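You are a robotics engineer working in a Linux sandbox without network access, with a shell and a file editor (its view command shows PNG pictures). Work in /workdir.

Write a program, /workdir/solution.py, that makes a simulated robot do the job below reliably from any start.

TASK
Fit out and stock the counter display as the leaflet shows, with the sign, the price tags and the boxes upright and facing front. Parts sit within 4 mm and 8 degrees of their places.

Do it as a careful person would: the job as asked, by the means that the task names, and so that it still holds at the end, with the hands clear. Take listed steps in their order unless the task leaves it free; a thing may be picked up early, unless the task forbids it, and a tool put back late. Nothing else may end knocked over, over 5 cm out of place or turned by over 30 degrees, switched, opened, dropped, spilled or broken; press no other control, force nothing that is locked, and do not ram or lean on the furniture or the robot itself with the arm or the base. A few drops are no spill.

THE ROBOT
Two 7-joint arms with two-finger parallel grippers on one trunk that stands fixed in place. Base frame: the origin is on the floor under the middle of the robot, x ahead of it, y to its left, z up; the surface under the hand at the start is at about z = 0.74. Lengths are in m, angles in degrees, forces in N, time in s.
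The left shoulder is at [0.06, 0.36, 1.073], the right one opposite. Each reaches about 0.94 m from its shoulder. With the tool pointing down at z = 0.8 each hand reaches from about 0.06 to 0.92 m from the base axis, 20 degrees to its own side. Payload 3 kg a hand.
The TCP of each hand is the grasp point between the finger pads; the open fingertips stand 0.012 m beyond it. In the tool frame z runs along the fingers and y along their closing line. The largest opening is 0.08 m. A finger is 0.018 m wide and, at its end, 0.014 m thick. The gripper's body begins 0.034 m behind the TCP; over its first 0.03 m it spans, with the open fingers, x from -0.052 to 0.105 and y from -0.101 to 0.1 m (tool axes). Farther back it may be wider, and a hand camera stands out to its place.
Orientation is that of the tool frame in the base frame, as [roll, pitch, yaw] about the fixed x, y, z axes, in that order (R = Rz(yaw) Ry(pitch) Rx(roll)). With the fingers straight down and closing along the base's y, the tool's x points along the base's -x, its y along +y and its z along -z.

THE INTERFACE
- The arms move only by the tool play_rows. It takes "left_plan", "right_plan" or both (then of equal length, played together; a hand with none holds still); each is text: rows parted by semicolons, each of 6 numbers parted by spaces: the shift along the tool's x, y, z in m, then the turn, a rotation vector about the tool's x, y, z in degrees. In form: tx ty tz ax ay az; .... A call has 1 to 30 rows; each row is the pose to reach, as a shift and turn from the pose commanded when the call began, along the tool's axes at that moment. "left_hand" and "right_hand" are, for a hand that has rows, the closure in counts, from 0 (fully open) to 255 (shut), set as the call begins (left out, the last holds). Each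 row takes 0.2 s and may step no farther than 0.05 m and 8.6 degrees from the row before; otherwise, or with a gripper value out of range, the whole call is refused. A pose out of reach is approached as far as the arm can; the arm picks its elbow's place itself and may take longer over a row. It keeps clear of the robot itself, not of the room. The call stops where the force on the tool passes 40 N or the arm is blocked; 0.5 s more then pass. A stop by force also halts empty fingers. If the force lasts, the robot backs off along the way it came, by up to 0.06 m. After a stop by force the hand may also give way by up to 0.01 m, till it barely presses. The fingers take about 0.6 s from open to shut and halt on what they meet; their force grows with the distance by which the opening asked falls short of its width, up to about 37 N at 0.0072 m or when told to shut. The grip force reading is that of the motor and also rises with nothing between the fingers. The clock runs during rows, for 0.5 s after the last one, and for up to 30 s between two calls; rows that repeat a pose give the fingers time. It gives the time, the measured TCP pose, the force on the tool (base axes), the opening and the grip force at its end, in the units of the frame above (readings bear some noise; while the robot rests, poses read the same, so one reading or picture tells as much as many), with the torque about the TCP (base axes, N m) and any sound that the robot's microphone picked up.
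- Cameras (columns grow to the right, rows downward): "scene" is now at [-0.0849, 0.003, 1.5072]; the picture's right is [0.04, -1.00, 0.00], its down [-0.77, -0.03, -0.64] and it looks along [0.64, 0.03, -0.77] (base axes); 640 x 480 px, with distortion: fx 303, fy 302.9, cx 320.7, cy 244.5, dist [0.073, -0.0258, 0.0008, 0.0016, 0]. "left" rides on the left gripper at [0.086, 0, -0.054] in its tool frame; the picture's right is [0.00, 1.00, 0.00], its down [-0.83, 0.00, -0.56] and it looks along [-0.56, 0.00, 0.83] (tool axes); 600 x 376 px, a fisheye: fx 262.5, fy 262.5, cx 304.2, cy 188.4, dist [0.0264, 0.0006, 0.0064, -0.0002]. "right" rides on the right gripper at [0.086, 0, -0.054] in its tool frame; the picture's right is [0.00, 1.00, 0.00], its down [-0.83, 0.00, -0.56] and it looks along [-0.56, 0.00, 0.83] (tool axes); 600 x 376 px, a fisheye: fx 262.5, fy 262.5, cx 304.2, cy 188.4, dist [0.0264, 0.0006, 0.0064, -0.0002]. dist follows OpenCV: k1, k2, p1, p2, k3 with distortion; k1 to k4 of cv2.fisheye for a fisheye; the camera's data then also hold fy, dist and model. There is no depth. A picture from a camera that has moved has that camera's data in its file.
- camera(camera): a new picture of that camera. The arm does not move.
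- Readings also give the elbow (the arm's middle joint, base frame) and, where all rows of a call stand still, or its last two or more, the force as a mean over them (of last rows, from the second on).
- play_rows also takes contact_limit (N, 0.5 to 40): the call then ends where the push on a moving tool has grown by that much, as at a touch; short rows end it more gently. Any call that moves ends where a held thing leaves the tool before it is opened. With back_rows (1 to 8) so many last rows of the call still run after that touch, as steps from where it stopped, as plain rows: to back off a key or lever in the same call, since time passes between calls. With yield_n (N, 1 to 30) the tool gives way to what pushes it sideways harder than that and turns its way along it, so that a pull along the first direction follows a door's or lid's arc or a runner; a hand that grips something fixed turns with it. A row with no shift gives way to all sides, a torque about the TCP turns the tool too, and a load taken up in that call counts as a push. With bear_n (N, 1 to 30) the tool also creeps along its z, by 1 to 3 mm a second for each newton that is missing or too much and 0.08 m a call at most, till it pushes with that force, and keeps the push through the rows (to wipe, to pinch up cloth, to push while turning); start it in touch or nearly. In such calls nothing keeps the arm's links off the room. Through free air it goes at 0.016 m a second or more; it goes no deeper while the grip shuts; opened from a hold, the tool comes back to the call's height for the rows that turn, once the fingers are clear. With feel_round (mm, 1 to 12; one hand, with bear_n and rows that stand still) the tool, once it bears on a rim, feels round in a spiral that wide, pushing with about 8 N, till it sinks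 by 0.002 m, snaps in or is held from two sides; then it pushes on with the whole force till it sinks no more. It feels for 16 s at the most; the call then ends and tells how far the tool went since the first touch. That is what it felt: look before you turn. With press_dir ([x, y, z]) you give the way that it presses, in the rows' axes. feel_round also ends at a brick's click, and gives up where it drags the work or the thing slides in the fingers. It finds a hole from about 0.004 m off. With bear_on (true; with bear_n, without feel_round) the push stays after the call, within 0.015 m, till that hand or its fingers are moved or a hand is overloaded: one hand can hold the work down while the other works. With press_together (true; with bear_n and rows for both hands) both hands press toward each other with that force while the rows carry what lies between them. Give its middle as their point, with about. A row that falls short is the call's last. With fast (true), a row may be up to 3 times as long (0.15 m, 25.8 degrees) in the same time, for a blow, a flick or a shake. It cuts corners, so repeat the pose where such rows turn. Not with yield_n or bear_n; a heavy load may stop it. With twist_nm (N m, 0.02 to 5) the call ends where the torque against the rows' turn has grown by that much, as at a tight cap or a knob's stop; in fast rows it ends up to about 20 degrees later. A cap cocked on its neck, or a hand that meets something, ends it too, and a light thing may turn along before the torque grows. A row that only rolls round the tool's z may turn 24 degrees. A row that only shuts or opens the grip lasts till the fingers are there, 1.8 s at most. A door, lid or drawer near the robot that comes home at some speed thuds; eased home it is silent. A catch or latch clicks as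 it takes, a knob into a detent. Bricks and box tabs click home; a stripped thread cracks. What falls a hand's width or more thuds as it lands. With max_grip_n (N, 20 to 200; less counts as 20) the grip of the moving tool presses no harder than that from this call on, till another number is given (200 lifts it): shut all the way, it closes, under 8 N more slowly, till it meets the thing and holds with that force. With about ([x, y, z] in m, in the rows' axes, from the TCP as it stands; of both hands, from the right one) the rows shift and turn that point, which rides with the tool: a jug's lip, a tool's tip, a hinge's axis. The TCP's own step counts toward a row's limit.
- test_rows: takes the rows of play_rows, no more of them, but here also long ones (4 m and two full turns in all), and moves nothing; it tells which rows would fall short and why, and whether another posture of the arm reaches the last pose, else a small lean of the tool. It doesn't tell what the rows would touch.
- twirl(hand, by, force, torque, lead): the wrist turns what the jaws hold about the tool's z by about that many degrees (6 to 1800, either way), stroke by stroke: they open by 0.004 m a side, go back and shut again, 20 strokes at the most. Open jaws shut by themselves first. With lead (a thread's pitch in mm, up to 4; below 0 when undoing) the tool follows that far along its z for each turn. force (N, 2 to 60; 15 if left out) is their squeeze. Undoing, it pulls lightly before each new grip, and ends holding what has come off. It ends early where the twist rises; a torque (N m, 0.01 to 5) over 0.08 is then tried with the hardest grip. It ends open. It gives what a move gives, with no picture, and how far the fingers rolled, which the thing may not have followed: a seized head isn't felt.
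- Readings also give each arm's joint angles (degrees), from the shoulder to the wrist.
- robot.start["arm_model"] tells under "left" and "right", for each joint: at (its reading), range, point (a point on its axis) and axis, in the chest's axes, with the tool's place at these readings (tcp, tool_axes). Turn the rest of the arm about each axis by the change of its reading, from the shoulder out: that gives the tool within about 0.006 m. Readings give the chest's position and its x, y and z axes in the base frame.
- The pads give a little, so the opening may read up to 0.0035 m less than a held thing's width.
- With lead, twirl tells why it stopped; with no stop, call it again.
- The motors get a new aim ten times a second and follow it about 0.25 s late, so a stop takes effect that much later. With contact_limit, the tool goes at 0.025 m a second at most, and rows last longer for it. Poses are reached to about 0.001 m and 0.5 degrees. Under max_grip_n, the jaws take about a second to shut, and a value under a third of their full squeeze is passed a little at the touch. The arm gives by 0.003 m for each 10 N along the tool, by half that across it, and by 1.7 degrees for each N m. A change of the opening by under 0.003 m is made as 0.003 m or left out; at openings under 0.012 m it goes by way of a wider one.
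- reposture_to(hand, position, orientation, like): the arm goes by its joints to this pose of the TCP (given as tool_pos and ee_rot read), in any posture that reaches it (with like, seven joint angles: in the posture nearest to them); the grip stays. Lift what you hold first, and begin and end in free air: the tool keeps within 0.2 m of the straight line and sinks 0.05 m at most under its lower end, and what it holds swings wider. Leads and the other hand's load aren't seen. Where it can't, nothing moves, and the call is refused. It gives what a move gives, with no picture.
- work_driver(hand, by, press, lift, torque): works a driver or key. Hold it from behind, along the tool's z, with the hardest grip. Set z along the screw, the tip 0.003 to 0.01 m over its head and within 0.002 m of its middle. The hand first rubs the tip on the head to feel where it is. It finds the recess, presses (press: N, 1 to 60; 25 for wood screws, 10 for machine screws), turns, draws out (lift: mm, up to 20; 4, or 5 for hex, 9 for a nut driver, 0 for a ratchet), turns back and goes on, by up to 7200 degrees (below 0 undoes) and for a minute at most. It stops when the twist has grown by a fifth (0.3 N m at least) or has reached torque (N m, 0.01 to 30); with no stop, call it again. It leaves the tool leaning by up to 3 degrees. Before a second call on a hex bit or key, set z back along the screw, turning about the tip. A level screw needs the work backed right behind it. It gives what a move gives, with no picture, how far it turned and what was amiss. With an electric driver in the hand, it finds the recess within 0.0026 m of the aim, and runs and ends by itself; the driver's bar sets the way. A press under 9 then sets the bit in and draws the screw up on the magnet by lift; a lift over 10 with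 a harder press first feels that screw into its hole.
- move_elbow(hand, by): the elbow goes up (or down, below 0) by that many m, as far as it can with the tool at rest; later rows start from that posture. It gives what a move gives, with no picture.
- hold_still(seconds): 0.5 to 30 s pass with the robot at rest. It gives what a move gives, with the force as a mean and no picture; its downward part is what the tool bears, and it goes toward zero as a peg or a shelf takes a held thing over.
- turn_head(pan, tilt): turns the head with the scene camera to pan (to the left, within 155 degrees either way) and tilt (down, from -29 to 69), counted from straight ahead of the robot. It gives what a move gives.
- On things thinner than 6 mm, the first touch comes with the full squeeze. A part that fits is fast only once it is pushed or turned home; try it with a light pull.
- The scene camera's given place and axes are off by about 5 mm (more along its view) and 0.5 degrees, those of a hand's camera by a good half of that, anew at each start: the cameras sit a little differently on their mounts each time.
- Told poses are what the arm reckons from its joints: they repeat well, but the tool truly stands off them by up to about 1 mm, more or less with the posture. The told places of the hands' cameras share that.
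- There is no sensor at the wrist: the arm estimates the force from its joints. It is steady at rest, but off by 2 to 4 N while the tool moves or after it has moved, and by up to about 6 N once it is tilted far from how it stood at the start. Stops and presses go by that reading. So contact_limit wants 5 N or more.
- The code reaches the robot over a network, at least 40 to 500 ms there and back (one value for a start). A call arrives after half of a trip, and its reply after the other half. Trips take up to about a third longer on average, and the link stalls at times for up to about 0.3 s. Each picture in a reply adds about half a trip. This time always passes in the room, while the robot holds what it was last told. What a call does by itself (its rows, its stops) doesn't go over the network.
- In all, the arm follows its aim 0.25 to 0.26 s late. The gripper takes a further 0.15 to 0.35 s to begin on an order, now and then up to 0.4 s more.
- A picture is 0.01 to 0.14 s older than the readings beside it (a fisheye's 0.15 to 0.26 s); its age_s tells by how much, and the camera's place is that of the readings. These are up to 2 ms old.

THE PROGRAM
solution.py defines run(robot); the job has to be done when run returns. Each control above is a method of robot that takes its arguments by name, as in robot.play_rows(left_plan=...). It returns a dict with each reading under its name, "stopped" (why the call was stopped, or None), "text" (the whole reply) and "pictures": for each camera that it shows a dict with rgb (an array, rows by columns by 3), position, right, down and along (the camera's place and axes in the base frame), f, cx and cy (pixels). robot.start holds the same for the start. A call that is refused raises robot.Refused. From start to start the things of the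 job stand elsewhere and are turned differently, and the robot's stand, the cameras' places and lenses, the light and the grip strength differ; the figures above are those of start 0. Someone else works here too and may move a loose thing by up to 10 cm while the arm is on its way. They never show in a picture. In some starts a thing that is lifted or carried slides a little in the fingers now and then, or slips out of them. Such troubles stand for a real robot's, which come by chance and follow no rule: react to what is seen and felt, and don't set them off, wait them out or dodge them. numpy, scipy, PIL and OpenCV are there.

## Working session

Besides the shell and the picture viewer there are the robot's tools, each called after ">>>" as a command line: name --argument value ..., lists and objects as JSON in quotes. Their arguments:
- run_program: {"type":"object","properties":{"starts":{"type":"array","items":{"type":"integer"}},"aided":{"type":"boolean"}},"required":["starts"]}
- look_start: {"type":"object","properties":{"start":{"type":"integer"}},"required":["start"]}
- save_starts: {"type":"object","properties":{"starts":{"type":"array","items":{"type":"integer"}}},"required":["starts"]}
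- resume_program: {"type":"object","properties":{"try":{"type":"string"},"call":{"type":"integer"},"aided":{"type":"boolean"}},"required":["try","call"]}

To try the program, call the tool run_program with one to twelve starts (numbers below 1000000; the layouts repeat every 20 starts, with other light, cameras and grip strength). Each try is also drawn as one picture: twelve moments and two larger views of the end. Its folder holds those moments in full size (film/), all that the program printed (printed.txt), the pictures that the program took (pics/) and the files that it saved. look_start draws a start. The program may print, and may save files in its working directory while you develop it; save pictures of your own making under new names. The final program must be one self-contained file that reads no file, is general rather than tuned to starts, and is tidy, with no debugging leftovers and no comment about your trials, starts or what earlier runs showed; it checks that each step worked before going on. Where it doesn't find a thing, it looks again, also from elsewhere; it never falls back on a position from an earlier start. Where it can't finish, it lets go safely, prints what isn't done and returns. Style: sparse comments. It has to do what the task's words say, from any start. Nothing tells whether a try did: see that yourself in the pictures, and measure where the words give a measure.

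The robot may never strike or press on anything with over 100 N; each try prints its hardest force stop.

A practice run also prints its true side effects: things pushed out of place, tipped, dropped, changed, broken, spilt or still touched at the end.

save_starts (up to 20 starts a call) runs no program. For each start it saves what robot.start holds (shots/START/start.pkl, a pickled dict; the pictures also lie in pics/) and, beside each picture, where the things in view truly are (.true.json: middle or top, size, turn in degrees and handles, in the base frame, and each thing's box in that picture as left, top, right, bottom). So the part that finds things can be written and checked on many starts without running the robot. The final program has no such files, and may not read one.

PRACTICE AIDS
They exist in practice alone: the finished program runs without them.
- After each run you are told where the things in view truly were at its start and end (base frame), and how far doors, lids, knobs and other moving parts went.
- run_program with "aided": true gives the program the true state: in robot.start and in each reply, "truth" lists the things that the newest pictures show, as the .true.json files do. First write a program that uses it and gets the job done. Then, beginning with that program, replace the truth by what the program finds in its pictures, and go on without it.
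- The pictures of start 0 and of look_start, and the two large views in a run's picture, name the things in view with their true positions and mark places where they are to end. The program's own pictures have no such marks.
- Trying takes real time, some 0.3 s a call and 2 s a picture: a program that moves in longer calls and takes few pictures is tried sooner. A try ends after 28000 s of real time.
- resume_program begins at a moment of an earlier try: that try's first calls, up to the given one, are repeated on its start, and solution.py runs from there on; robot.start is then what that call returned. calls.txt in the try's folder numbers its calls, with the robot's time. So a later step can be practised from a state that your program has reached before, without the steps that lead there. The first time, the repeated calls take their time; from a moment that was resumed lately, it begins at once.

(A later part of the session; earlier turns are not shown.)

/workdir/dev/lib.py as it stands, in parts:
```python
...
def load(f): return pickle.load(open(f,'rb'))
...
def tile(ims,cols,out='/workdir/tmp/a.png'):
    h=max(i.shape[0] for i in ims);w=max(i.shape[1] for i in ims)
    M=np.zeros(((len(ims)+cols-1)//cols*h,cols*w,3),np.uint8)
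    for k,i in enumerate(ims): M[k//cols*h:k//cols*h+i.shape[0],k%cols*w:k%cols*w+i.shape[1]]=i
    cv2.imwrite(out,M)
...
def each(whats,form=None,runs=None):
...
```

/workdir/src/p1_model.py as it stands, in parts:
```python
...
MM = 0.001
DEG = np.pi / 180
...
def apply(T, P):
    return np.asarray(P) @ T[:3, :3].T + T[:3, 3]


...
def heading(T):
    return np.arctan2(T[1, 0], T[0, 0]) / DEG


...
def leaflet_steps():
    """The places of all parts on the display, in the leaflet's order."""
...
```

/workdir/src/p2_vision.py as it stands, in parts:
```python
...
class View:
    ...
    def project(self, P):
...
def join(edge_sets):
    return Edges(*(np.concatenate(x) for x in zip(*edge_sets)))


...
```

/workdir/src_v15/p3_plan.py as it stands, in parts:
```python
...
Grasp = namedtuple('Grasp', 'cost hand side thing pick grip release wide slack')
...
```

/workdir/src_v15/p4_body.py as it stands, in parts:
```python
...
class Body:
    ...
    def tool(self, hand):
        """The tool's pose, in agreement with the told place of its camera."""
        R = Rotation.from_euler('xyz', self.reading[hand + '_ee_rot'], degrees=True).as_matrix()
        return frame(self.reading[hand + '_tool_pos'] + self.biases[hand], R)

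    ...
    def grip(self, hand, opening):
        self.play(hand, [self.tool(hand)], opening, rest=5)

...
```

```bash
cd /workdir && cat > tmp/t31.py <<'EOF'
exec(open('dev/lib.py').read())
PL={p.name:p for p in leaflet_steps()}
def tb(e,name):
    D=e['display'].copy(); td=[t for t in e['truth'] if t['name']=='counter display']
    if td: D[:2,3]=td[0]['centre'][:2]
    S=D@PL[name].pose; c=[t for t in e['truth'] if 'box' in t['name'] and norm(np.array(t['centre'])-S[:3,3])<0.02]
    return '%4.1f/%2.0f'%(apply(inv(S),c[0]['centre'])[1]/MM,(c[0]['yaw']-heading(S)+90)%180-90) if c else '  --   '
for run in sorted(sum([glob.glob('runs/'+a) for a in sys.argv[1:]],[])):
    E,R=load(run+'/ev.pkl'); RD={r[0]:r for r in R}; line=run[-2:]
    for front,back in (('box, front','box, back'),('top box, front','top box, back')):
        i=[k for k,e in enumerate(E) if e['what']=='grasp' and e['place']==front]
        if not i: continue
        g=E[i[-1]]; G=Grasp(*g['grasp']); rest=E[i[-1]:]; o=[e for e in rest if e['what']=='open'][0]; s=[e for e in rest if e['what']=='sight'][0]; p=[e for e in rest if e['what']=='post' and e['call']>o['call']][0]
        z=G.grip[:3,2]
        line+=' | s%3.0f d%.1f ln%3.0f op%.1f back %s -> %s front %s'%(G.grip[0,3]/MM,22.5-G.grip[2,3]/MM,np.arcsin(z[0])/DEG,RD[o['call']][3][G.hand+'_opening']/MM,tb(s,back),tb(p,back),tb(p,front))
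    print(line)
EOF
python3 tmp/t31.py '016_*'; python3 dev/anom.py '016_start79' '016_start8*' | grep -v ' scan ' | cut -c1-150 | tail -n +27
```

```text
65 | s-35 d6.0 ln  0 op47.4 back  0.4/-1 ->  2.4/ 0 front  0.4/ 0 | s-89 d6.0 ln  7 op47.8 back  0.4/ 0 ->  3.4/-2 front  1.4/ 0
70 | s-43 d6.0 ln  0 op47.5 back -0.4/-0 ->  2.6/-0 front -0.5/-0 | s-32 d6.0 ln  0 op47.6 back -0.4/-0 ->  3.6/-1 front -0.5/-0
71 | s-31 d6.0 ln  0 op47.1 back -0.8/ 0 ->  2.2/ 0 front  0.1/ 0 | s-80 d3.0 ln  9 op47.7 back  0.2/ 0 ->  3.2/-2 front  0.2/ 0
74 | s-34 d5.6 ln  0 op47.9 back  0.2/-0 ->  3.2/-0 front  1.2/-0 | s-85 d5.0 ln  0 op47.9 back  0.2/-0 ->  2.2/-1 front -0.8/ 1
75 | s-31 d6.0 ln  0 op47.9 back -1.4/ 0 ->  2.6/ 0 front -1.4/ 0 | s-76 d3.7 ln 11 op47.9 back -0.4/ 0 ->  2.6/-1 front -1.4/ 0
76 | s-32 d6.0 ln  0 op47.9 back -0.7/ 0 ->  2.4/ 0 front -0.7/ 0 | s-86 d5.8 ln  0 op47.9 back -0.7/ 0 ->  3.4/-2 front -0.8/ 0
77 | s-32 d5.7 ln  0 op47.8 back -0.3/ 1 ->  0.7/-0 front -0.4/-0 | s-79 d3.0 ln  9 op47.6 back -1.3/-0 ->  0.7/-1 front -1.4/ 1
78 | s-38 d6.0 ln  0 op47.4 back -0.0/ 0 ->  3.0/-1 front -0.1/-1 | s-31 d5.7 ln  0 op47.9 back  1.0/ 0 ->  6.0/-2 front -0.1/-1
79 | s-31 d6.0 ln  0 op48.0 back -0.6/-0 ->  2.4/-0 front -0.7/ 1 | s-73 d5.6 ln  0 op46.8 back  0.3/ 1 ->  3.4/-1 front -0.7/ 1
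80 | s-30 d6.0 ln  0 op47.9 back -1.4/-0 ->  2.6/-0 front -1.5/-0 | s-30 d6.0 ln  0 op47.9 back -1.5/-0 ->  3.5/-2 front -1.5/ 1
81 | s-41 d6.0 ln  0 op47.9 back -1.3/-0 ->  1.8/-0 front  0.6/ 1 | s-75 d5.5 ln  0 op47.9 back -0.2/-0 ->  1.8/-1 front -1.4/-0
82 | s-32 d6.0 ln  0 op47.7 back -1.0/-1 ->  3.0/ 0 front -1.1/ 0 | s-87 d6.0 ln  0 op47.7 back -1.0/ 0 ->  2.0/-2 front -0.1/ 0
  down p62 #323 short17.2 F[-1.2 0.7 1.5] stopped in row 5 (left hand):  q[26 26 -5 129 5 25 -73]
silver roll, top: l c3.1 s-27 cam-1 ln-0 rl14 rel[-6 8] t=1626
FINAL 2 unseen; top box, back [0.2 3.4 0.3]; red roll, front [1.8 -1.5 0.4]
== 016_start80
yellow tag: l c1.2 s-1 cam-1 ln0 rl0 rel[0 0] t=319
  watch p35 #159 op2.7 F[0.0 -0.8 -0.3] true[2.3 -0.8 -6.2] y-0 t1 d[-2.7 0.3 -0.0 -0.0 0.0 0.2]
  watch p36 #165 op2.7 F[0.8 -0.1 2.1] true[1.9 -0.7 -7.1] y-0 t1 d[-2.7 0.3 -0.0 -0.2 0.0 0.3]
  down p36 #169 short23.7 F[1.1 0.6 2.3] stopped in row 4 (left hand):  q[46 33 -11 102 8 46 33]
  down p36 #170 short23.9 F[1.3 0.4 2.0] stopped in row 6 (left hand):  q[46 34 -11 102 8 46 33]
  watch p37 #172 op2.7 F[1.6 -0.2 -0.5] true[1.7 -0.3 -6.7] y-0 t1 d[-2.8 0.4 -0.0 -0.1 0.0 0.5]
  down p37 #176 short23.8 F[1.8 -2.3 2.2] stopped in row 4 (left hand):  q[45 33 -10 102 8 45 32]
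  down p37 #177 short24.3 F[0.6 -1.5 1.7] stopped in row 6 (left hand):  q[45 33 -10 102 8 46 32]
  watch p38 #179 op2.7 F[0.4 -0.3 -1.4] true[2.5 -0.7 -6.4] y-0 t1 d[-2.7 0.3 -0.0 -0.3 0.0 0.4]
  down p38 #183 short23.6 F[0.1 0.4 1.4] stopped in row 4 (left hand):  q[46 34 -10 102 7 46 33]
  down p38 #184 short23.9 F[0.7 0.9 0.8] stopped in row 6 (left hand):  q[46 34 -10 101 7 46 33]
  watch p39 #186 op2.7 F[0.8 -0.2 -0.8] true[2.6 -0.5 -6.2] y-0 t1 d[-2.5 0.4 -0.0 -0.2 0.0 0.4]
  down p39 #190 short23.8 F[0.2 0.1 1.7] stopped in row 4 (left hand):  q[45 34 -10 101 7 46 33]
  down p39 #191 short23.7 F[-0.2 0.8 2.1] stopped in row 6 (left hand):  q[45 34 -10 102 7 46 33]
  watch p40 #193 op2.7 F[-0.2 -0.2 -0.7] true[2.1 -0.1 -6.8] y-1 t1 d[-2.5 0.4 -0.0 -0.3 0.0 0.5]
  down p40 #197 short22.0 F[-1.1 -0.4 0.2] stopped in row 4 (left hand):  q[45 33 -10 102 7 45 34]
  down p40 #198 short8.6 F[0.1 0.1 0.9] stopped in row 10 (left hand): q[44 35 -9 102 8 45 33]
  shown p41 #202 sup1.00 [0.8 -0.0 -7.0 0.0 -1.1 0.0] e1.00 true[0.7 0.1 -0.1] y-0 t1
  watch p43 #206 op2.7 F[0.4 -0.1 0.0] true[-0.5 -0.2 0.3] y-1 t1 d[0.3 -0.0 -6.8 -0.1 -1.2 0.3]
  watch p44 #212 op2.7 F[-0.6 -1.1 1.0] true[-0.4 -0.4 -0.5] y-0 t1 d[0.1 0.0 -6.5 -0.0 -1.3 0.2]
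green tag: r c3.1 s-6 cam+1 ln13 rl0 rel[0 0] t=468
  post p51 #259 sup0.84 [-2.5 0.1 0.0 -0.0 0.0 -0.0] e0.72 true[3.6 0.1 0.1] y1 t0
red tag: r c1.4 s-2 cam+1 ln-0 rl0 rel[-0 0] t=630
  post p63 #332 sup0.97 [-3.6 0.0 0.0 -0.0 0.0 -0.1] e0.95 true[3.1 0.1 -0.7] y-0 t0
green roll, back: l c14.9 s59 cam+1 ln18 rl-0 rel[1 3] t=1043
  near p95 #478 sup0.69 [-4.1 0.3 0.0 0.0 0.0 0.6] e0.56
red roll, front: r c3.7 s-55 cam-1 ln-2 rl3 rel[-7 8] t=1399
  slide p126 #617 m0.84 [-0.4 0.6 3.1]
  slide p127 #620 m0.82 [-0.4 0.6 3.2]
  watch p127 #620 op41.8 F[-0.9 0.8 -0.8] true[-0.5 -69.8 -87.3] y-1 t45 d[-0.1 0.0 -3.6 0.0 -3.2 -0.0]
silver roll, back: l c6.5 s-66 cam-1 ln0 rl33 rel[-10 11] t=1470
  down p135 #654 short4.9 F[0.3 -1.0 0.7] stopped in row 21 (left hand): q[44 53 9 76 -27 81 64]
silver roll, top: l c3.4 s-24 cam-1 ln-0 rl17 rel[-3 8] t=1711
  near p152 #731 sup0.81 [2.5 0.3 -0.0 0.0 0.0 0.0] e0.24 true[-3.6 -0.0 0.3] y0 t90
  near p154 #740 sup0.86 [2.9 0.2 0.0 0.0 0.0 0.1] e0.25 true[-3.6 0.2 0.4] y0 t90
FINAL 2 unseen; top box, back [-0.8 3.5 0.2]; silver roll, back [-2.6 0.9 0.3]
== 016_start81
upper divider: r c1.4 s3 cam-1 ln0 rl0 rel[0 -0] t=88
  again p14 #41 sup0.92 [1.6 3.3 -0.5 0.0 0.1 -2.6] e0.96 true[1.7 0.7 0.5] y1 t0
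  near p15 #47 sup0.98 [0.3 0.1 -0.0 0.0 -0.0 0.2] e0.25 true[1.3 0.6 0.5] y1 t0
silver roll, back: r c8.9 s-66 cam-1 ln1 rl33 rel[-9 10] t=1075
  watch p117 #571 op45.6 F[1.0 2.0 -3.6] true[-0.8 3.1 0.1] y0 t48 d[0.0 0.0 0.0 -0.0 -0.0 -0.0]
silver roll, top: l c3.6 s-24 cam-1 ln1 rl15 rel[-6 8] t=1321
FINAL 2 unseen; silver roll, back [-2.5 0.5 0.5]; top box, back [-0.7 1.8 0.4]
== 016_start82
silver roll, back: l c10.5 s65 cam+1 ln2 rl29 rel[-9 12] t=961
  note p112 #536 CARRY there is no free way
  note p113 #546 SETBACK there is no free way
silver roll, back: l c10.7 s-62 cam-1 ln-1 rl30 rel[-9 10] t=1040
  down p118 #570 short4.6 F[-1.3 -0.5 -1.3] stopped in row 22 (left hand): q[19 29 -21 149 -18 -28 -70]
silver roll, top: l c3.5 s-29 cam-1 ln-0 rl14 rel[-6 6] t=1231
FINAL 2 unseen; box, back [-0.2 3.0 0.1]; top box, back [-0.1 2.0 0.1]
```

```bash
cd /workdir && cp solution.py tmp/solution_keep.py && cat > tmp/mk1.py <<'EOF'
exec(open('dev/lib.py').read())
run='runs/016_start78'
E,R=load(run+'/ev.pkl'); i=[k for k,e in enumerate(E) if e['what']=='grasp' and e['place']=='top box, front'][-1]
s=[e for e in E[i:] if e['what']=='sight'][0]; o=[e for e in E[i:] if e['what']=='open'][0]
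calls=[(r[1],r[2]) for r in R if s['call']<r[0]<=o['call']+1]
print(s['call'],o['call'],[(n,{k:(v if not isinstance(v,str) else len(v.split(';'))) for k,v in kw.items()}) for n,kw in calls])
open('solution.py','w').write('CALLS=%r\n'%calls+'''
def run(robot):
    for n,kw in CALLS:
        r=getattr(robot,n)(**kw); t=robot.camera(camera='scene')['truth']
        print(r['left_tool_pos'],r['left_opening'],r['left_ft_force'],[(b['centre'],b['yaw'],b['tilt']) for b in t if 'box' in b['name'] and b['centre'][2]>0.87])
''')
EOF
python3 tmp/mk1.py; sed -n '395,402p' runs/016_start78/calls.txt | cut -c1-100
```

```text
390 392 [('play_rows', {'contact_limit': 7, 'left_plan': 22}), ('play_rows', {'left_hand': 104, 'left_plan': 6}), ('play_rows', {'left_plan': 7})]
395 745.3 s play_rows
396 745.4 s camera
397 753.5 s play_rows
398 757.5 s play_rows
399 757.5 s camera
400 759.8 s play_rows
401 761.4 s play_rows
402 762.5 s play_rows
```

>>> resume_program --try "016_start78" --call 390 --aided true

```text
start 78: the program ran to its end; ended at 741 s after 6 calls; force stops 0; side effects: none; picture: runs/017_start78/film.png
truly, at the start (base frame, m): counter display middle [0.591, 0.157, 0.797], turned -93.0 degrees; white price tag middle [0.323, 0.12, 0.779], turned -90.0 degrees; red price tag middle [0.323, 0.34, 0.779], turned -90.0 degrees; yellow price tag middle [0.323, 0.01, 0.779], turned -90.0 degrees; green price tag middle [0.323, 0.23, 0.779], turned -90.0 degrees; shelf divider middle [0.381, 0.35, 0.784], turned -90.0 degrees; shelf divider middle [0.381, 0.0, 0.784], turned -90.0 degrees; header sign middle [0.381, 0.175, 0.825], turned -90.0 degrees; mini cling film roll middle [0.425, 0.507, 0.767], turned 6.0 degrees; mini cling film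 roll middle [0.419, 0.595, 0.767], turned 2.0 degrees; mini cling film roll middle [0.412, 0.683, 0.767], turned 5.0 degrees; mini cling film box middle [0.651, 0.504, 0.766], turned 5.0 degrees; mini cling film box middle [0.646, 0.578, 0.766], turned 3.0 degrees; mini cling film box middle [0.64, 0.653, 0.766], turned 5.0 degrees; mini cling film box middle [0.634, 0.728, 0.766], turned 3.0 degrees; snack bag roll middle [0.462, -0.16, 0.767], turned 178.0 degrees
truly, at the end (base frame, m): counter display middle [0.591, 0.157, 0.797], turned -93.0 degrees; white price tag middle [0.45, 0.276, 0.777], turned -92.0 degrees; red price tag middle [0.44, 0.05, 0.777], turned -93.0 degrees; yellow price tag middle [0.596, 0.269, 0.838], turned -93.0 degrees; green price tag middle [0.588, 0.045, 0.838], turned -93.0 degrees; shelf divider middle [0.519, 0.16, 0.798], turned -2.0 degrees; shelf divider middle [0.666, 0.154, 0.859], turned 177.0 degrees; header sign middle [0.74, 0.15, 0.9], turned -92.0 degrees; mini cling film roll middle [0.425, 0.507, 0.767], turned 6.0 degrees; mini cling film roll middle [0.419, 0.595, 0.767], turned 2.0 degrees; mini cling film roll middle [0.412, 0.683, 0.767], turned 5.0 degrees; mini cling film box middle [0.704, 0.267, 0.847], turned -93.0 degrees; mini cling film box middle [0.707, 0.266, 0.892], turned -94.0 degrees; mini cling film box middle [0.64, 0.269, 0.892], turned -93.0 degrees; mini cling film box middle [0.64, 0.269, 0.847], turned -93.0 degrees; snack bag roll middle [0.462, -0.16, 0.767], turned 178.0 degrees
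[0.6409, 0.2988, 0.9081] 0.0449 [0.2, -0.2, 2.2] [([0.702, 0.266, 0.892], -92.0, 0), ([0.64, 0.269, 0.892], -92.0, 0)]
[0.6411, 0.2988, 0.907] 0.0479 [-1.1, 0.4, 1.2] [([0.707, 0.266, 0.892], -94.0, 0), ([0.64, 0.269, 0.892], -93.0, 0)]
[0.6409, 0.2986, 0.9416] 0.0479 [-0.5, 0.8, 0.4] [([0.707, 0.266, 0.892], -94.0, 0), ([0.64, 0.269, 0.892], -93.0, 0)]
```

```bash
cd /workdir && cat > solution.py <<'EOF'
def run(robot):
    still='0 0 0 0 0 0;0 0 0 0 0 0;0 0 0 0 0 0;0 0 0 0 0 0;0 0 0 0 0 0'
    for c in (135,122,115,110,104,98):
        r=robot.play_rows(left_plan=still,left_hand=c); t=robot.camera(camera='scene')['truth']
        print(c,round(80*(1-c/255),1),r['left_opening'],r['left_grasp_force'],r['left_ft_force'],[(b['centre'],b['yaw']) for b in t if 'box' in b['name'] and b['centre'][2]>0.87])
EOF
```

```text
(no output)
```

>>> resume_program --try "016_start78" --call 391 --aided true

```text
start 78: the program ran to its end; ended at 747 s after 12 calls; force stops 0; side effects: none; picture: runs/018_start78/film.png
truly, at the start (base frame, m): counter display middle [0.591, 0.157, 0.797], turned -93.0 degrees; white price tag middle [0.323, 0.12, 0.779], turned -90.0 degrees; red price tag middle [0.323, 0.34, 0.779], turned -90.0 degrees; yellow price tag middle [0.323, 0.01, 0.779], turned -90.0 degrees; green price tag middle [0.323, 0.23, 0.779], turned -90.0 degrees; shelf divider middle [0.381, 0.35, 0.784], turned -90.0 degrees; shelf divider middle [0.381, 0.0, 0.784], turned -90.0 degrees; header sign middle [0.381, 0.175, 0.825], turned -90.0 degrees; mini cling film roll middle [0.425, 0.507, 0.767], turned 6.0 degrees; mini cling film roll middle [0.419, 0.595, 0.767], turned 2.0 degrees; mini cling film roll middle [0.412,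 0.683, 0.767], turned 5.0 degrees; mini cling film box middle [0.651, 0.504, 0.766], turned 5.0 degrees; mini cling film box middle [0.646, 0.578, 0.766], turned 3.0 degrees; mini cling film box middle [0.64, 0.653, 0.766], turned 5.0 degrees; mini cling film box middle [0.634, 0.728, 0.766], turned 3.0 degrees; snack bag roll middle [0.462, -0.16, 0.767], turned 178.0 degrees
truly, at the end (base frame, m): counter display middle [0.591, 0.157, 0.797], turned -93.0 degrees; white price tag middle [0.45, 0.276, 0.777], turned -92.0 degrees; red price tag middle [0.44, 0.05, 0.777], turned -93.0 degrees; yellow price tag middle [0.596, 0.269, 0.838], turned -93.0 degrees; green price tag middle [0.588, 0.045, 0.838], turned -93.0 degrees; shelf divider middle [0.519, 0.16, 0.798], turned -2.0 degrees; shelf divider middle [0.666, 0.154, 0.859], turned 177.0 degrees; header sign middle [0.74, 0.15, 0.9], turned -93.0 degrees; mini cling film roll middle [0.425, 0.507, 0.767], turned 6.0 degrees; mini cling film roll middle [0.419, 0.595, 0.767], turned 2.0 degrees; mini cling film roll middle [0.412, 0.683, 0.767], turned 5.0 degrees; mini cling film box middle [0.704, 0.267, 0.847], turned -93.0 degrees; mini cling film box middle [0.706, 0.266, 0.892], turned -94.0 degrees; mini cling film box middle [0.64, 0.269, 0.892], turned -92.0 degrees; mini cling film box middle [0.64, 0.269, 0.847], turned -93.0 degrees; snack bag roll middle [0.462, -0.16, 0.767], turned 178.0 degrees
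135 37.6 0.0449 26.7 [-0.1, 0.2, 2.9] [([0.702, 0.266, 0.892], -92.0), ([0.64, 0.269, 0.892], -92.0)]
122 41.7 0.0449 16.5 [-1.1, 0.1, 3.9] [([0.702, 0.266, 0.892], -92.0), ([0.64, 0.269, 0.892], -92.0)]
115 43.9 0.0449 16.2 [-1.2, -0.1, 1.2] [([0.702, 0.266, 0.892], -92.0), ([0.64, 0.269, 0.892], -92.0)]
110 45.5 0.0459 0.0 [-1.1, -0.2, 1.0] [([0.706, 0.266, 0.892], -94.0), ([0.64, 0.269, 0.892], -92.0)]
104 47.4 0.0459 0.0 [-1.2, -0.2, 1.0] [([0.706, 0.266, 0.892], -94.0), ([0.64, 0.269, 0.892], -92.0)]
98 49.3 0.0489 0.0 [-1.1, -0.2, 1.0] [([0.706, 0.266, 0.892], -94.0), ([0.64, 0.269, 0.892], -92.0)]
```

```bash
cd /workdir && cat > solution.py <<'EOF'
def run(robot):
    still='0 0 0 0 0 0;0 0 0 0 0 0;0 0 0 0 0 0;0 0 0 0 0 0;0 0 0 0 0 0'
    def show(c,r):
        t=robot.camera(camera='scene')['truth']
        print(c,round(80*(1-c/255),1),r['t'],r['left_opening'],r['left_grasp_force'],[(b['centre'],b['yaw']) for b in t if 'box' in b['name'] and b['centre'][2]>0.87])
    show(255,robot.play_rows(left_plan=still,left_hand=255,max_grip_n=20))
    r=robot.play_rows(left_plan='0 0 -0.0005 0 0 0',left_hand=104); show(104,r); print(r['text'][:900], list(r['pictures']))
    show(104,robot.play_rows(left_plan=still))
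    robot.play_rows(left_plan='0 0 -0.02 0 0 0;0 0 -0.04 0 0 0;0 0 -0.04 0 0 0')
    for c in (130,104,90,130,118):
        r=robot.play_rows(left_plan='0 0 -0.0005 0 0 0',left_hand=c); print(c,round(80*(1-c/255),1),r['t'],r['left_opening'],robot.hold_still(seconds=0.5)['left_opening'])
EOF
```

```text
(no output)
```

>>> resume_program --try "016_start78" --call 391 --aided true

```text
start 78: the program ran to its end; ended at 754 s after 17 calls; force stops 0; side effects: none; picture: runs/019_start78/film.png
truly, at the start (base frame, m): counter display middle [0.591, 0.157, 0.797], turned -93.0 degrees; white price tag middle [0.323, 0.12, 0.779], turned -90.0 degrees; red price tag middle [0.323, 0.34, 0.779], turned -90.0 degrees; yellow price tag middle [0.323, 0.01, 0.779], turned -90.0 degrees; green price tag middle [0.323, 0.23, 0.779], turned -90.0 degrees; shelf divider middle [0.381, 0.35, 0.784], turned -90.0 degrees; shelf divider middle [0.381, 0.0, 0.784], turned -90.0 degrees; header sign middle [0.381, 0.175, 0.825], turned -90.0 degrees; mini cling film roll middle [0.425, 0.507, 0.767], turned 6.0 degrees; mini cling film roll middle [0.419, 0.595, 0.767], turned 2.0 degrees; mini cling film roll middle [0.412, 0.683, 0.767], turned 5.0 degrees; mini cling film box middle [0.651, 0.504, 0.766], turned 5.0 degrees; mini cling film box middle [0.646, 0.578, 0.766], turned 3.0 degrees; mini cling film box middle [0.64, 0.653, 0.766], turned 5.0 degrees; mini cling film box middle [0.634, 0.728, 0.766], turned 3.0 degrees; snack bag roll middle [0.462, -0.16, 0.767], turned 178.0 degrees
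truly, at the end (base frame, m): counter display middle [0.591, 0.157, 0.797], turned -93.0 degrees; white price tag middle [0.45, 0.276, 0.777], turned -92.0 degrees; red price tag middle [0.44, 0.05, 0.777], turned -93.0 degrees; yellow price tag middle [0.596, 0.269, 0.838], turned -93.0 degrees; green price tag middle [0.588, 0.045, 0.838], turned -93.0 degrees; shelf divider middle [0.519, 0.16, 0.798], turned -2.0 degrees; shelf divider middle [0.666, 0.154, 0.859], turned 177.0 degrees; header sign middle [0.74, 0.15, 0.9], turned -92.0 degrees; mini cling film roll middle [0.425, 0.507, 0.767], turned 6.0 degrees; mini cling film roll middle [0.419, 0.595, 0.767], turned 2.0 degrees; mini cling film roll middle [0.412, 0.683, 0.767], turned 5.0 degrees; mini cling film box middle [0.704, 0.267, 0.847], turned -93.0 degrees; mini cling film box middle [0.707, 0.266, 0.892], turned -94.0 degrees; mini cling film box middle [0.64, 0.269, 0.892], turned -93.0 degrees; mini cling film box middle [0.64, 0.269, 0.847], turned -93.0 degrees; snack bag roll middle [0.462, -0.16, 0.767], turned 178.0 degrees
255 0.0 738.7 0.0449 16.0 [([0.702, 0.266, 0.892], -92.0), ([0.64, 0.269, 0.892], -92.0)]
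104 47.4 740.3 0.0469 0.1 [([0.707, 0.266, 0.892], -94.0), ([0.64, 0.269, 0.892], -93.0)]
t: 740.3
left_tool_pos: [0.6408, 0.2988, 0.9076]
left_ee_rot: [180.0, 0.3, 87.3]
left_ft_force: [-0.9, -0.3, 0.6]
left_torque: [0.11, -0.05, 0.19]
left_opening: 0.0469
left_grasp_force: 0.1
left_joint angles: [4.0, 18.6, 2.1, 119.7, -0.6, 41.7, -86.4]
left_elbow: [0.2379, 0.3451, 1.346]
right_tool_pos: [0.3183, -0.6192, 1.1537]
right_ee_rot: [-179.7, -0.2, 179.9]
right_ft_force: [0.1, -1.2, 0.8]
right_torque: [0.25, 0.12, -0.03]
right_opening: 0.0797
right_grasp_force: 0.1
right_joint angles: [-14.5, -39.1, -24.1, 139.5, -15.7, 77.6, -30.1]
right_elbow: [-0.0848, -0.3569, 1.3661]
left joints allow a turn about the tool's z of: [130.0, -240.0]
chest position: [0.0002, 0.0, 1.0732]
chest axes: [[1.0, 0.0, 0.0], [0.0, 1.0, 0.0], [0.0, 0.0, 1.0]]
head pan, tilt: [0.0, 50.0] []
104 47.4 741.9 0.0469 0.0 [([0.707, 0.266, 0.892], -94.0), ([0.64, 0.269, 0.892], -93.0)]
130 39.2 744.3 0.0389 0.0389
104 47.4 746.3 0.0469 0.0469
90 51.8 748.5 0.0519 0.0519
130 39.2 750.9 0.0389 0.0389
118 43.0 753.1 0.0429 0.0429
```

```bash
cd /workdir && cat > solution.py <<'EOF'
def run(robot):
    still='0 0 0 0 0 0;0 0 0 0 0 0;0 0 0 0 0 0;0 0 0 0 0 0;0 0 0 0 0 0'
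    def show(c,r):
        t=robot.camera(camera='scene')['truth']
        print(c,r['left_tool_pos'],r['left_opening'],[(b['centre'],b['yaw']) for b in t if 'box' in b['name'] and b['centre'][2]>0.87])
    def go(y,z=0): return robot.play_rows(left_plan=';'.join(['0 %f %f 0 0 0'%(y,z)]*3))
    show('up',go(0,-0.002)); show('front',go(0.008)); show('down',go(0,0.002))
    for k in range(5):
        show('open',robot.play_rows(left_plan=still,left_hand=104))
        robot.play_rows(left_plan=still,left_hand=255); go(0,-0.002); go(-0.002); go(0,0.002)
EOF
```

```text
(no output)
```

>>> resume_program --try "016_start78" --call 391 --aided true

```text
start 78: the program ran to its end; ended at 777 s after 36 calls; force stops 0; side effects: rs box mini is still touched; picture: runs/020_start78/film.png
truly, at the start (base frame, m): counter display middle [0.591, 0.157, 0.797], turned -93.0 degrees; white price tag middle [0.323, 0.12, 0.779], turned -90.0 degrees; red price tag middle [0.323, 0.34, 0.779], turned -90.0 degrees; yellow price tag middle [0.323, 0.01, 0.779], turned -90.0 degrees; green price tag middle [0.323, 0.23, 0.779], turned -90.0 degrees; shelf divider middle [0.381, 0.35, 0.784], turned -90.0 degrees; shelf divider middle [0.381, 0.0, 0.784], turned -90.0 degrees; header sign middle [0.381, 0.175, 0.825], turned -90.0 degrees; mini cling film roll middle [0.425, 0.507, 0.767], turned 6.0 degrees; mini cling film roll middle [0.419, 0.595, 0.767], turned 2.0 degrees; mini cling film roll middle [0.412, 0.683, 0.767], turned 5.0 degrees; mini cling film box middle [0.651, 0.504, 0.766], turned 5.0 degrees; mini cling film box middle [0.646, 0.578, 0.766], turned 3.0 degrees; mini cling film box middle [0.64, 0.653, 0.766], turned 5.0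 degrees; mini cling film box middle [0.634, 0.728, 0.766], turned 3.0 degrees; snack bag roll middle [0.462, -0.16, 0.767], turned 178.0 degrees
truly, at the end (base frame, m): counter display middle [0.591, 0.157, 0.797], turned -93.0 degrees; white price tag middle [0.45, 0.276, 0.777], turned -92.0 degrees; red price tag middle [0.44, 0.05, 0.777], turned -93.0 degrees; yellow price tag middle [0.596, 0.269, 0.838], turned -93.0 degrees; green price tag middle [0.588, 0.045, 0.838], turned -93.0 degrees; shelf divider middle [0.519, 0.16, 0.798], turned -2.0 degrees; shelf divider middle [0.666, 0.154, 0.859], turned 177.0 degrees; header sign middle [0.74, 0.15, 0.9], turned -93.0 degrees; mini cling film roll middle [0.425, 0.507, 0.767], turned 6.0 degrees; mini cling film roll middle [0.419, 0.595, 0.767], turned 2.0 degrees; mini cling film roll middle [0.412, 0.683, 0.767], turned 5.0 degrees; mini cling film box middle [0.704, 0.267, 0.847], turned -93.0 degrees; mini cling film box middle [0.712, 0.265, 0.892], turned -95.0 degrees; mini cling film box middle [0.638, 0.27, 0.892], turned -92.0 degrees; mini cling film box middle [0.64, 0.269, 0.847], turned -93.0 degrees; snack bag roll middle [0.462, -0.16, 0.767], turned 178.0 degrees
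up [0.641, 0.2987, 0.9086] 0.0449 [([0.702, 0.266, 0.892], -92.0), ([0.64, 0.269, 0.893], -92.0)]
front [0.649, 0.2988, 0.9091] 0.0449 [([0.707, 0.266, 0.892], -95.0), ([0.648, 0.269, 0.893], -92.0)]
down [0.6491, 0.2988, 0.9088] 0.0449 [([0.707, 0.266, 0.892], -95.0), ([0.648, 0.269, 0.893], -92.0)]
open [0.649, 0.2986, 0.907] 0.0479 [([0.712, 0.265, 0.892], -95.0), ([0.648, 0.269, 0.892], -92.0)]
open [0.6475, 0.2985, 0.9073] 0.0469 [([0.712, 0.265, 0.892], -95.0), ([0.646, 0.269, 0.892], -92.0)]
open [0.6454, 0.2984, 0.9074] 0.0469 [([0.712, 0.265, 0.892], -95.0), ([0.644, 0.269, 0.892], -92.0)]
open [0.6433, 0.2986, 0.9072] 0.0469 [([0.712, 0.265, 0.892], -95.0), ([0.642, 0.269, 0.892], -92.0)]
open [0.6413, 0.2989, 0.9074] 0.0469 [([0.712, 0.265, 0.892], -95.0), ([0.64, 0.27, 0.892], -92.0)]
```

```bash
cd /workdir && cat > solution.py <<'EOF'
import numpy as np
def run(robot):
    still='0 0 0 0 0 0;0 0 0 0 0 0;0 0 0 0 0 0;0 0 0 0 0 0;0 0 0 0 0 0'
    def boxes():
        t=robot.camera(camera='scene')['truth']
        return sorted([(b['centre'],b['yaw']) for b in t if 'box' in b['name'] and b['centre'][2]>0.87])
    def go(y,z=0): return robot.play_rows(left_plan=';'.join(['0 %f %f 0 0 0'%(y,z)]*3))
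    for seq in ((113,103),(112,102),(114,104),(111,),(80,)):
        for c in seq:
            r=robot.play_rows(left_plan=still,left_hand=c); print(c,round(80*(1-c/255),1),r['t'],r['left_opening'],r['left_grasp_force'],[(b[0][0],b[1]) for b in boxes()])
        robot.play_rows(left_plan=still,left_hand=255); f,b=boxes()
        d=b[0][0]-f[0][0]-0.061
        if d>0.001: go(0,-0.002); go(d); go(0,0.002)
        print('reset',[(b[0][0],b[1]) for b in boxes()])
EOF
```

```text
(no output)
```

>>> resume_program --try "016_start78" --call 391 --aided true

```text
start 78: the program ran to its end; ended at 772 s after 40 calls; force stops 0; side effects: rs box mini is still touched; rs box mini is still touched; picture: runs/021_start78/film.png
truly, at the start (base frame, m): counter display middle [0.591, 0.157, 0.797], turned -93.0 degrees; white price tag middle [0.323, 0.12, 0.779], turned -90.0 degrees; red price tag middle [0.323, 0.34, 0.779], turned -90.0 degrees; yellow price tag middle [0.323, 0.01, 0.779], turned -90.0 degrees; green price tag middle [0.323, 0.23, 0.779], turned -90.0 degrees; shelf divider middle [0.381, 0.35, 0.784], turned -90.0 degrees; shelf divider middle [0.381, 0.0, 0.784], turned -90.0 degrees; header sign middle [0.381, 0.175, 0.825], turned -90.0 degrees; mini cling film roll middle [0.425, 0.507, 0.767], turned 6.0 degrees; mini cling film roll middle [0.419, 0.595, 0.767], turned 2.0 degrees; mini cling film roll middle [0.412, 0.683, 0.767], turned 5.0 degrees; mini cling film box middle [0.651, 0.504, 0.766], turned 5.0 degrees; mini cling film box middle [0.646, 0.578, 0.766], turned 3.0 degrees; mini cling film box middle [0.64, 0.653, 0.766], turned 5.0 degrees; mini cling film box middle [0.634, 0.728, 0.766],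 turned 3.0 degrees; snack bag roll middle [0.462, -0.16, 0.767], turned 178.0 degrees
truly, at the end (base frame, m): counter display middle [0.591, 0.157, 0.797], turned -93.0 degrees; white price tag middle [0.45, 0.276, 0.777], turned -92.0 degrees; red price tag middle [0.44, 0.05, 0.777], turned -93.0 degrees; yellow price tag middle [0.596, 0.269, 0.838], turned -93.0 degrees; green price tag middle [0.588, 0.045, 0.838], turned -93.0 degrees; shelf divider middle [0.519, 0.16, 0.798], turned -2.0 degrees; shelf divider middle [0.666, 0.154, 0.859], turned 177.0 degrees; header sign middle [0.74, 0.15, 0.9], turned -93.0 degrees; mini cling film roll middle [0.425, 0.507, 0.767], turned 6.0 degrees; mini cling film roll middle [0.419, 0.595, 0.767], turned 2.0 degrees; mini cling film roll middle [0.412, 0.683, 0.767], turned 5.0 degrees; mini cling film box middle [0.703, 0.267, 0.847], turned -93.0 degrees; mini cling film box middle [0.713, 0.266, 0.892], turned -94.0 degrees; mini cling film box middle [0.653, 0.269, 0.892], turned -93.0 degrees; mini cling film box middle [0.639, 0.269, 0.847], turned -93.0 degrees; snack bag roll middle [0.462, -0.16, 0.767], turned 178.0 degrees
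113 44.5 738.7 0.0449 26.7 [(0.64, -92.0), (0.702, -92.0)]
103 47.7 740.4 0.0479 0.0 [(0.64, -93.0), (0.707, -93.0)]
reset [(0.646, -93.0), (0.707, -93.0)]
112 44.9 748.2 0.0451 0.7 [(0.646, -93.0), (0.71, -95.0)]
102 48.0 749.8 0.0481 0.1 [(0.646, -93.0), (0.71, -95.0)]
reset [(0.649, -93.0), (0.71, -95.0)]
114 44.2 757.0 0.0449 16.0 [(0.649, -93.0), (0.71, -95.0)]
104 47.4 758.7 0.0477 0.0 [(0.649, -93.0), (0.714, -94.0)]
reset [(0.653, -93.0), (0.714, -94.0)]
111 45.2 765.7 0.0451 0.5 [(0.653, -93.0), (0.713, -94.0)]
reset [(0.653, -93.0), (0.713, -94.0)]
80 54.9 769.7 0.0548 0.0 [(0.653, -93.0), (0.718, -94.0)]
reset [(0.653, -93.0), (0.713, -94.0)]
```

```bash
cd /workdir && cat > solution.py <<'EOF'
import numpy as np, cv2
def run(robot):
    still='0 0 0 0 0 0;0 0 0 0 0 0;0 0 0 0 0 0;0 0 0 0 0 0;0 0 0 0 0 0'
    ims=[]
    def boxes():
        r=robot.camera(camera='left'); ims.append(r['pictures']['left']['rgb'][::-1,::-1,::-1][:260,100:500])
        return sorted([(b['centre'],b['yaw'],b['tilt']) for b in r['truth'] if 'box' in b['name'] and b['centre'][0]>0.68])
    print(boxes())
    for c in (111,101,91,80,101):
        r=robot.play_rows(left_plan=still,left_hand=c); print(c,round(80*(1-c/255),1),r['t'],r['left_opening'],r['left_grasp_force'],r['left_ft_force'],boxes())
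    cv2.imwrite('sheet.png',np.vstack([np.hstack(ims[:3]),np.hstack(ims[3:])]))
EOF
```

```text
(no output)
```

>>> resume_program --try "016_start78" --call 391 --aided true

```text
start 78: the program ran to its end; ended at 746 s after 11 calls; force stops 0; side effects: none; picture: runs/022_start78/film.png
truly, at the start (base frame, m): counter display middle [0.591, 0.157, 0.797], turned -93.0 degrees; white price tag middle [0.323, 0.12, 0.779], turned -90.0 degrees; red price tag middle [0.323, 0.34, 0.779], turned -90.0 degrees; yellow price tag middle [0.323, 0.01, 0.779], turned -90.0 degrees; green price tag middle [0.323, 0.23, 0.779], turned -90.0 degrees; shelf divider middle [0.381, 0.35, 0.784], turned -90.0 degrees; shelf divider middle [0.381, 0.0, 0.784], turned -90.0 degrees; header sign middle [0.381, 0.175, 0.825], turned -90.0 degrees; mini cling film roll middle [0.425, 0.507, 0.767], turned 6.0 degrees; mini cling film roll middle [0.419, 0.595, 0.767], turned 2.0 degrees; mini cling film roll middle [0.412, 0.683, 0.767], turned 5.0 degrees; mini cling film box middle [0.651, 0.504, 0.766], turned 5.0 degrees; mini cling film box middle [0.646, 0.578, 0.766], turned 3.0 degrees; mini cling film box middle [0.64, 0.653, 0.766], turned 5.0 degrees; mini cling film box middle [0.634, 0.728, 0.766], turned 3.0 degrees; snack bag roll middle [0.462, -0.16, 0.767], turned 178.0 degrees
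truly, at the end (base frame, m): counter display middle [0.591, 0.157, 0.797], turned -93.0 degrees; white price tag middle [0.45, 0.276, 0.777], turned -92.0 degrees; red price tag middle [0.44, 0.05, 0.777], turned -93.0 degrees; yellow price tag middle [0.596, 0.269, 0.838], turned -93.0 degrees; green price tag middle [0.588, 0.045, 0.838], turned -93.0 degrees; shelf divider middle [0.519, 0.16, 0.798], turned -2.0 degrees; shelf divider middle [0.666, 0.154, 0.859], turned 177.0 degrees; header sign middle [0.74, 0.15, 0.9], turned -92.0 degrees; mini cling film roll middle [0.425, 0.507, 0.767], turned 6.0 degrees; mini cling film roll middle [0.419, 0.595, 0.767], turned 2.0 degrees; mini cling film roll middle [0.412, 0.683, 0.767], turned 5.0 degrees; mini cling film box middle [0.704, 0.267, 0.847], turned -93.0 degrees; mini cling film box middle [0.707, 0.266, 0.892], turned -94.0 degrees; mini cling film box middle [0.64, 0.269, 0.892], turned -93.0 degrees; mini cling film box middle [0.64, 0.269, 0.847], turned -93.0 degrees; snack bag roll middle [0.462, -0.16, 0.767], turned 178.0 degrees
[([0.702, 0.266, 0.892], -92.0, 0), ([0.704, 0.267, 0.847], -93.0, 0)]
111 45.2 738.8 0.0451 0.6 [-0.2, -0.2, 0.9] [([0.704, 0.267, 0.847], -93.0, 0), ([0.707, 0.266, 0.892], -94.0, 0)]
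101 48.3 740.5 0.0481 0.0 [0.1, 0.2, 0.6] [([0.704, 0.267, 0.847], -93.0, 0), ([0.707, 0.266, 0.892], -94.0, 0)]
91 51.5 742.1 0.0511 0.0 [0.0, 0.1, 0.5] [([0.704, 0.267, 0.847], -93.0, 0), ([0.707, 0.266, 0.892], -94.0, 0)]
80 54.9 743.8 0.0551 0.0 [0.0, 0.1, 0.4] [([0.704, 0.267, 0.847], -93.0, 0), ([0.707, 0.266, 0.892], -94.0, 0)]
101 48.3 745.8 0.0481 0.0 [0.0, 0.1, 0.5] [([0.704, 0.267, 0.847], -93.0, 0), ([0.707, 0.266, 0.892], -94.0, 0)]
```

View /workdir/runs/022_start78/sheet.png

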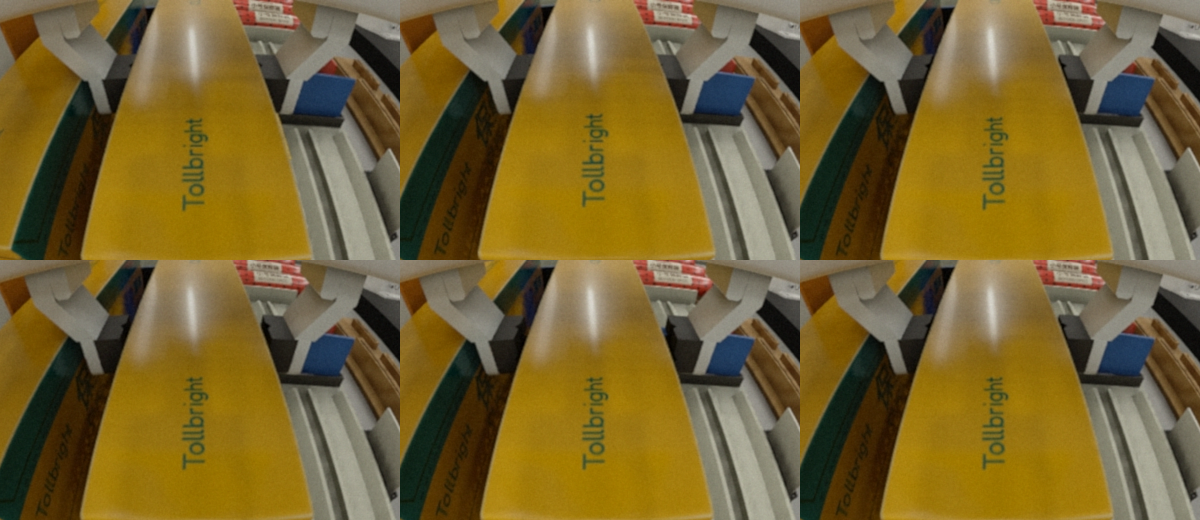

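```bash
cd /workdir && cat > solution.py <<'EOF'
def run(robot):
    still='0 0 0 0 0 0;0 0 0 0 0 0;0 0 0 0 0 0;0 0 0 0 0 0;0 0 0 0 0 0'
    def boxes():
        t=robot.camera(camera='left')['truth']
        return sorted([(b['centre'],b['yaw']) for b in t if 'box' in b['name'] and b['centre'][2]>0.87])
    def go(x,z=0): return robot.play_rows(left_plan=';'.join(['%f 0 %f 0 0 0'%(x,z)]*3))
    print(boxes())
    for k,x in enumerate((0,0,0.02,0.0,0.025,0)):
        go(0,-0.019); b=boxes()
        r=robot.play_rows(left_plan=still,left_hand=104); print(r['left_tool_pos'],b[0],'->',boxes())
        go(x,0.019); robot.play_rows(left_plan=still,left_hand=255)
EOF
```

```text
(no output)
```

>>> resume_program --try "016_start78" --call 391 --aided true

```text
start 78: the program ran to its end; ended at 774 s after 37 calls; force stops 0; side effects: rs box mini is still touched; picture: runs/023_start78/film.png
truly, at the start (base frame, m): counter display middle [0.591, 0.157, 0.797], turned -93.0 degrees; white price tag middle [0.323, 0.12, 0.779], turned -90.0 degrees; red price tag middle [0.323, 0.34, 0.779], turned -90.0 degrees; yellow price tag middle [0.323, 0.01, 0.779], turned -90.0 degrees; green price tag middle [0.323, 0.23, 0.779], turned -90.0 degrees; shelf divider middle [0.381, 0.35, 0.784], turned -90.0 degrees; shelf divider middle [0.381, 0.0, 0.784], turned -90.0 degrees; header sign middle [0.381, 0.175, 0.825], turned -90.0 degrees; mini cling film roll middle [0.425, 0.507, 0.767], turned 6.0 degrees; mini cling film roll middle [0.419, 0.595, 0.767], turned 2.0 degrees; mini cling film roll middle [0.412, 0.683, 0.767], turned 5.0 degrees; mini cling film box middle [0.651, 0.504, 0.766], turned 5.0 degrees; mini cling film box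 middle [0.646, 0.578, 0.766], turned 3.0 degrees; mini cling film box middle [0.64, 0.653, 0.766], turned 5.0 degrees; mini cling film box middle [0.634, 0.728, 0.766], turned 3.0 degrees; snack bag roll middle [0.462, -0.16, 0.767], turned 178.0 degrees
truly, at the end (base frame, m): counter display middle [0.591, 0.157, 0.797], turned -93.0 degrees; white price tag middle [0.45, 0.276, 0.777], turned -92.0 degrees; red price tag middle [0.44, 0.05, 0.777], turned -93.0 degrees; yellow price tag middle [0.596, 0.269, 0.838], turned -93.0 degrees; green price tag middle [0.588, 0.045, 0.838], turned -93.0 degrees; shelf divider middle [0.519, 0.16, 0.798], turned -2.0 degrees; shelf divider middle [0.666, 0.154, 0.859], turned 177.0 degrees; header sign middle [0.74, 0.15, 0.9], turned -93.0 degrees; mini cling film roll middle [0.425, 0.507, 0.767], turned 6.0 degrees; mini cling film roll middle [0.419, 0.595, 0.767], turned 2.0 degrees; mini cling film roll middle [0.412, 0.683, 0.767], turned 5.0 degrees; mini cling film box middle [0.704, 0.267, 0.847], turned -93.0 degrees; mini cling film box middle [0.705, 0.266, 0.892], turned -93.0 degrees; mini cling film box middle [0.641, 0.271, 0.892], turned -92.0 degrees; mini cling film box middle [0.639, 0.269, 0.847], turned -92.0 degrees; snack bag roll middle [0.462, -0.16, 0.767], turned 178.0 degrees
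[([0.64, 0.269, 0.892], -92.0), ([0.702, 0.266, 0.892], -92.0)]
[0.6407, 0.2988, 0.9258] ([0.64, 0.269, 0.911], -92.0) -> [([0.64, 0.269, 0.892], -92.0), ([0.705, 0.266, 0.892], -93.0)]
[0.6412, 0.299, 0.9261] ([0.64, 0.27, 0.911], -93.0) -> [([0.64, 0.27, 0.892], -93.0), ([0.705, 0.266, 0.892], -93.0)]
[0.6411, 0.299, 0.9264] ([0.64, 0.27, 0.912], -93.0) -> [([0.64, 0.27, 0.892], -93.0), ([0.705, 0.266, 0.892], -93.0)]
[0.6424, 0.319, 0.926] ([0.641, 0.271, 0.912], -92.0) -> [([0.641, 0.271, 0.892], -92.0), ([0.705, 0.266, 0.892], -93.0)]
[0.6423, 0.3191, 0.9261] ([0.641, 0.27, 0.912], -92.0) -> [([0.641, 0.27, 0.892], -92.0), ([0.705, 0.266, 0.892], -93.0)]
[0.6435, 0.3441, 0.9264] ([0.641, 0.27, 0.912], -92.0) -> [([0.641, 0.271, 0.892], -92.0), ([0.705, 0.266, 0.892], -93.0)]
```

View /workdir/start0/pics/000_scene.png

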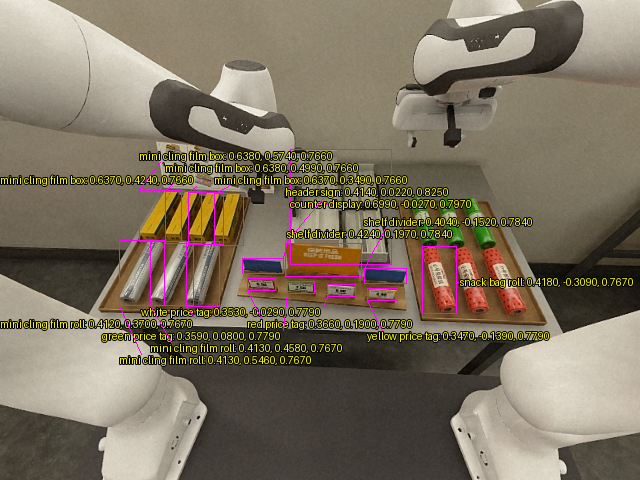

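```bash
cd /workdir && cat > tmp/t32.py <<'EOF'
exec(open('dev/lib.py').read())
ims=[]
for run in ('runs/016_start78','runs/016_start77'):
  for e,v in each(('watch',),('plate',),[run]):
    if e['kind']=='yellow tag' and len(ims)<4 and v.tool[2,3]<0.89:
        D=e['display']
        for z in (85.4,94):
            xs,ys=np.meshgrid(np.arange(-225,0,0.5),np.arange(145,0,-0.25)); uv=v.project(apply(D,np.dstack([xs,ys,0*xs+z])*MM)).astype(np.float32)
            im=np.clip((cv2.remap(v.rgb,uv,None,cv2.INTER_CUBIC)-0.3)*300,0,255).astype(np.uint8)[:,:,::-1].copy()
            for y in (-53,-30.5,-8,0,8,30.5,53): im[int((145-74.8-y)*4),::6]=(0,0,255)
            ims.append(im[:,:300])
        break
tile(ims,4)
EOF
python3 tmp/t32.py
```

```text
(no output)
```

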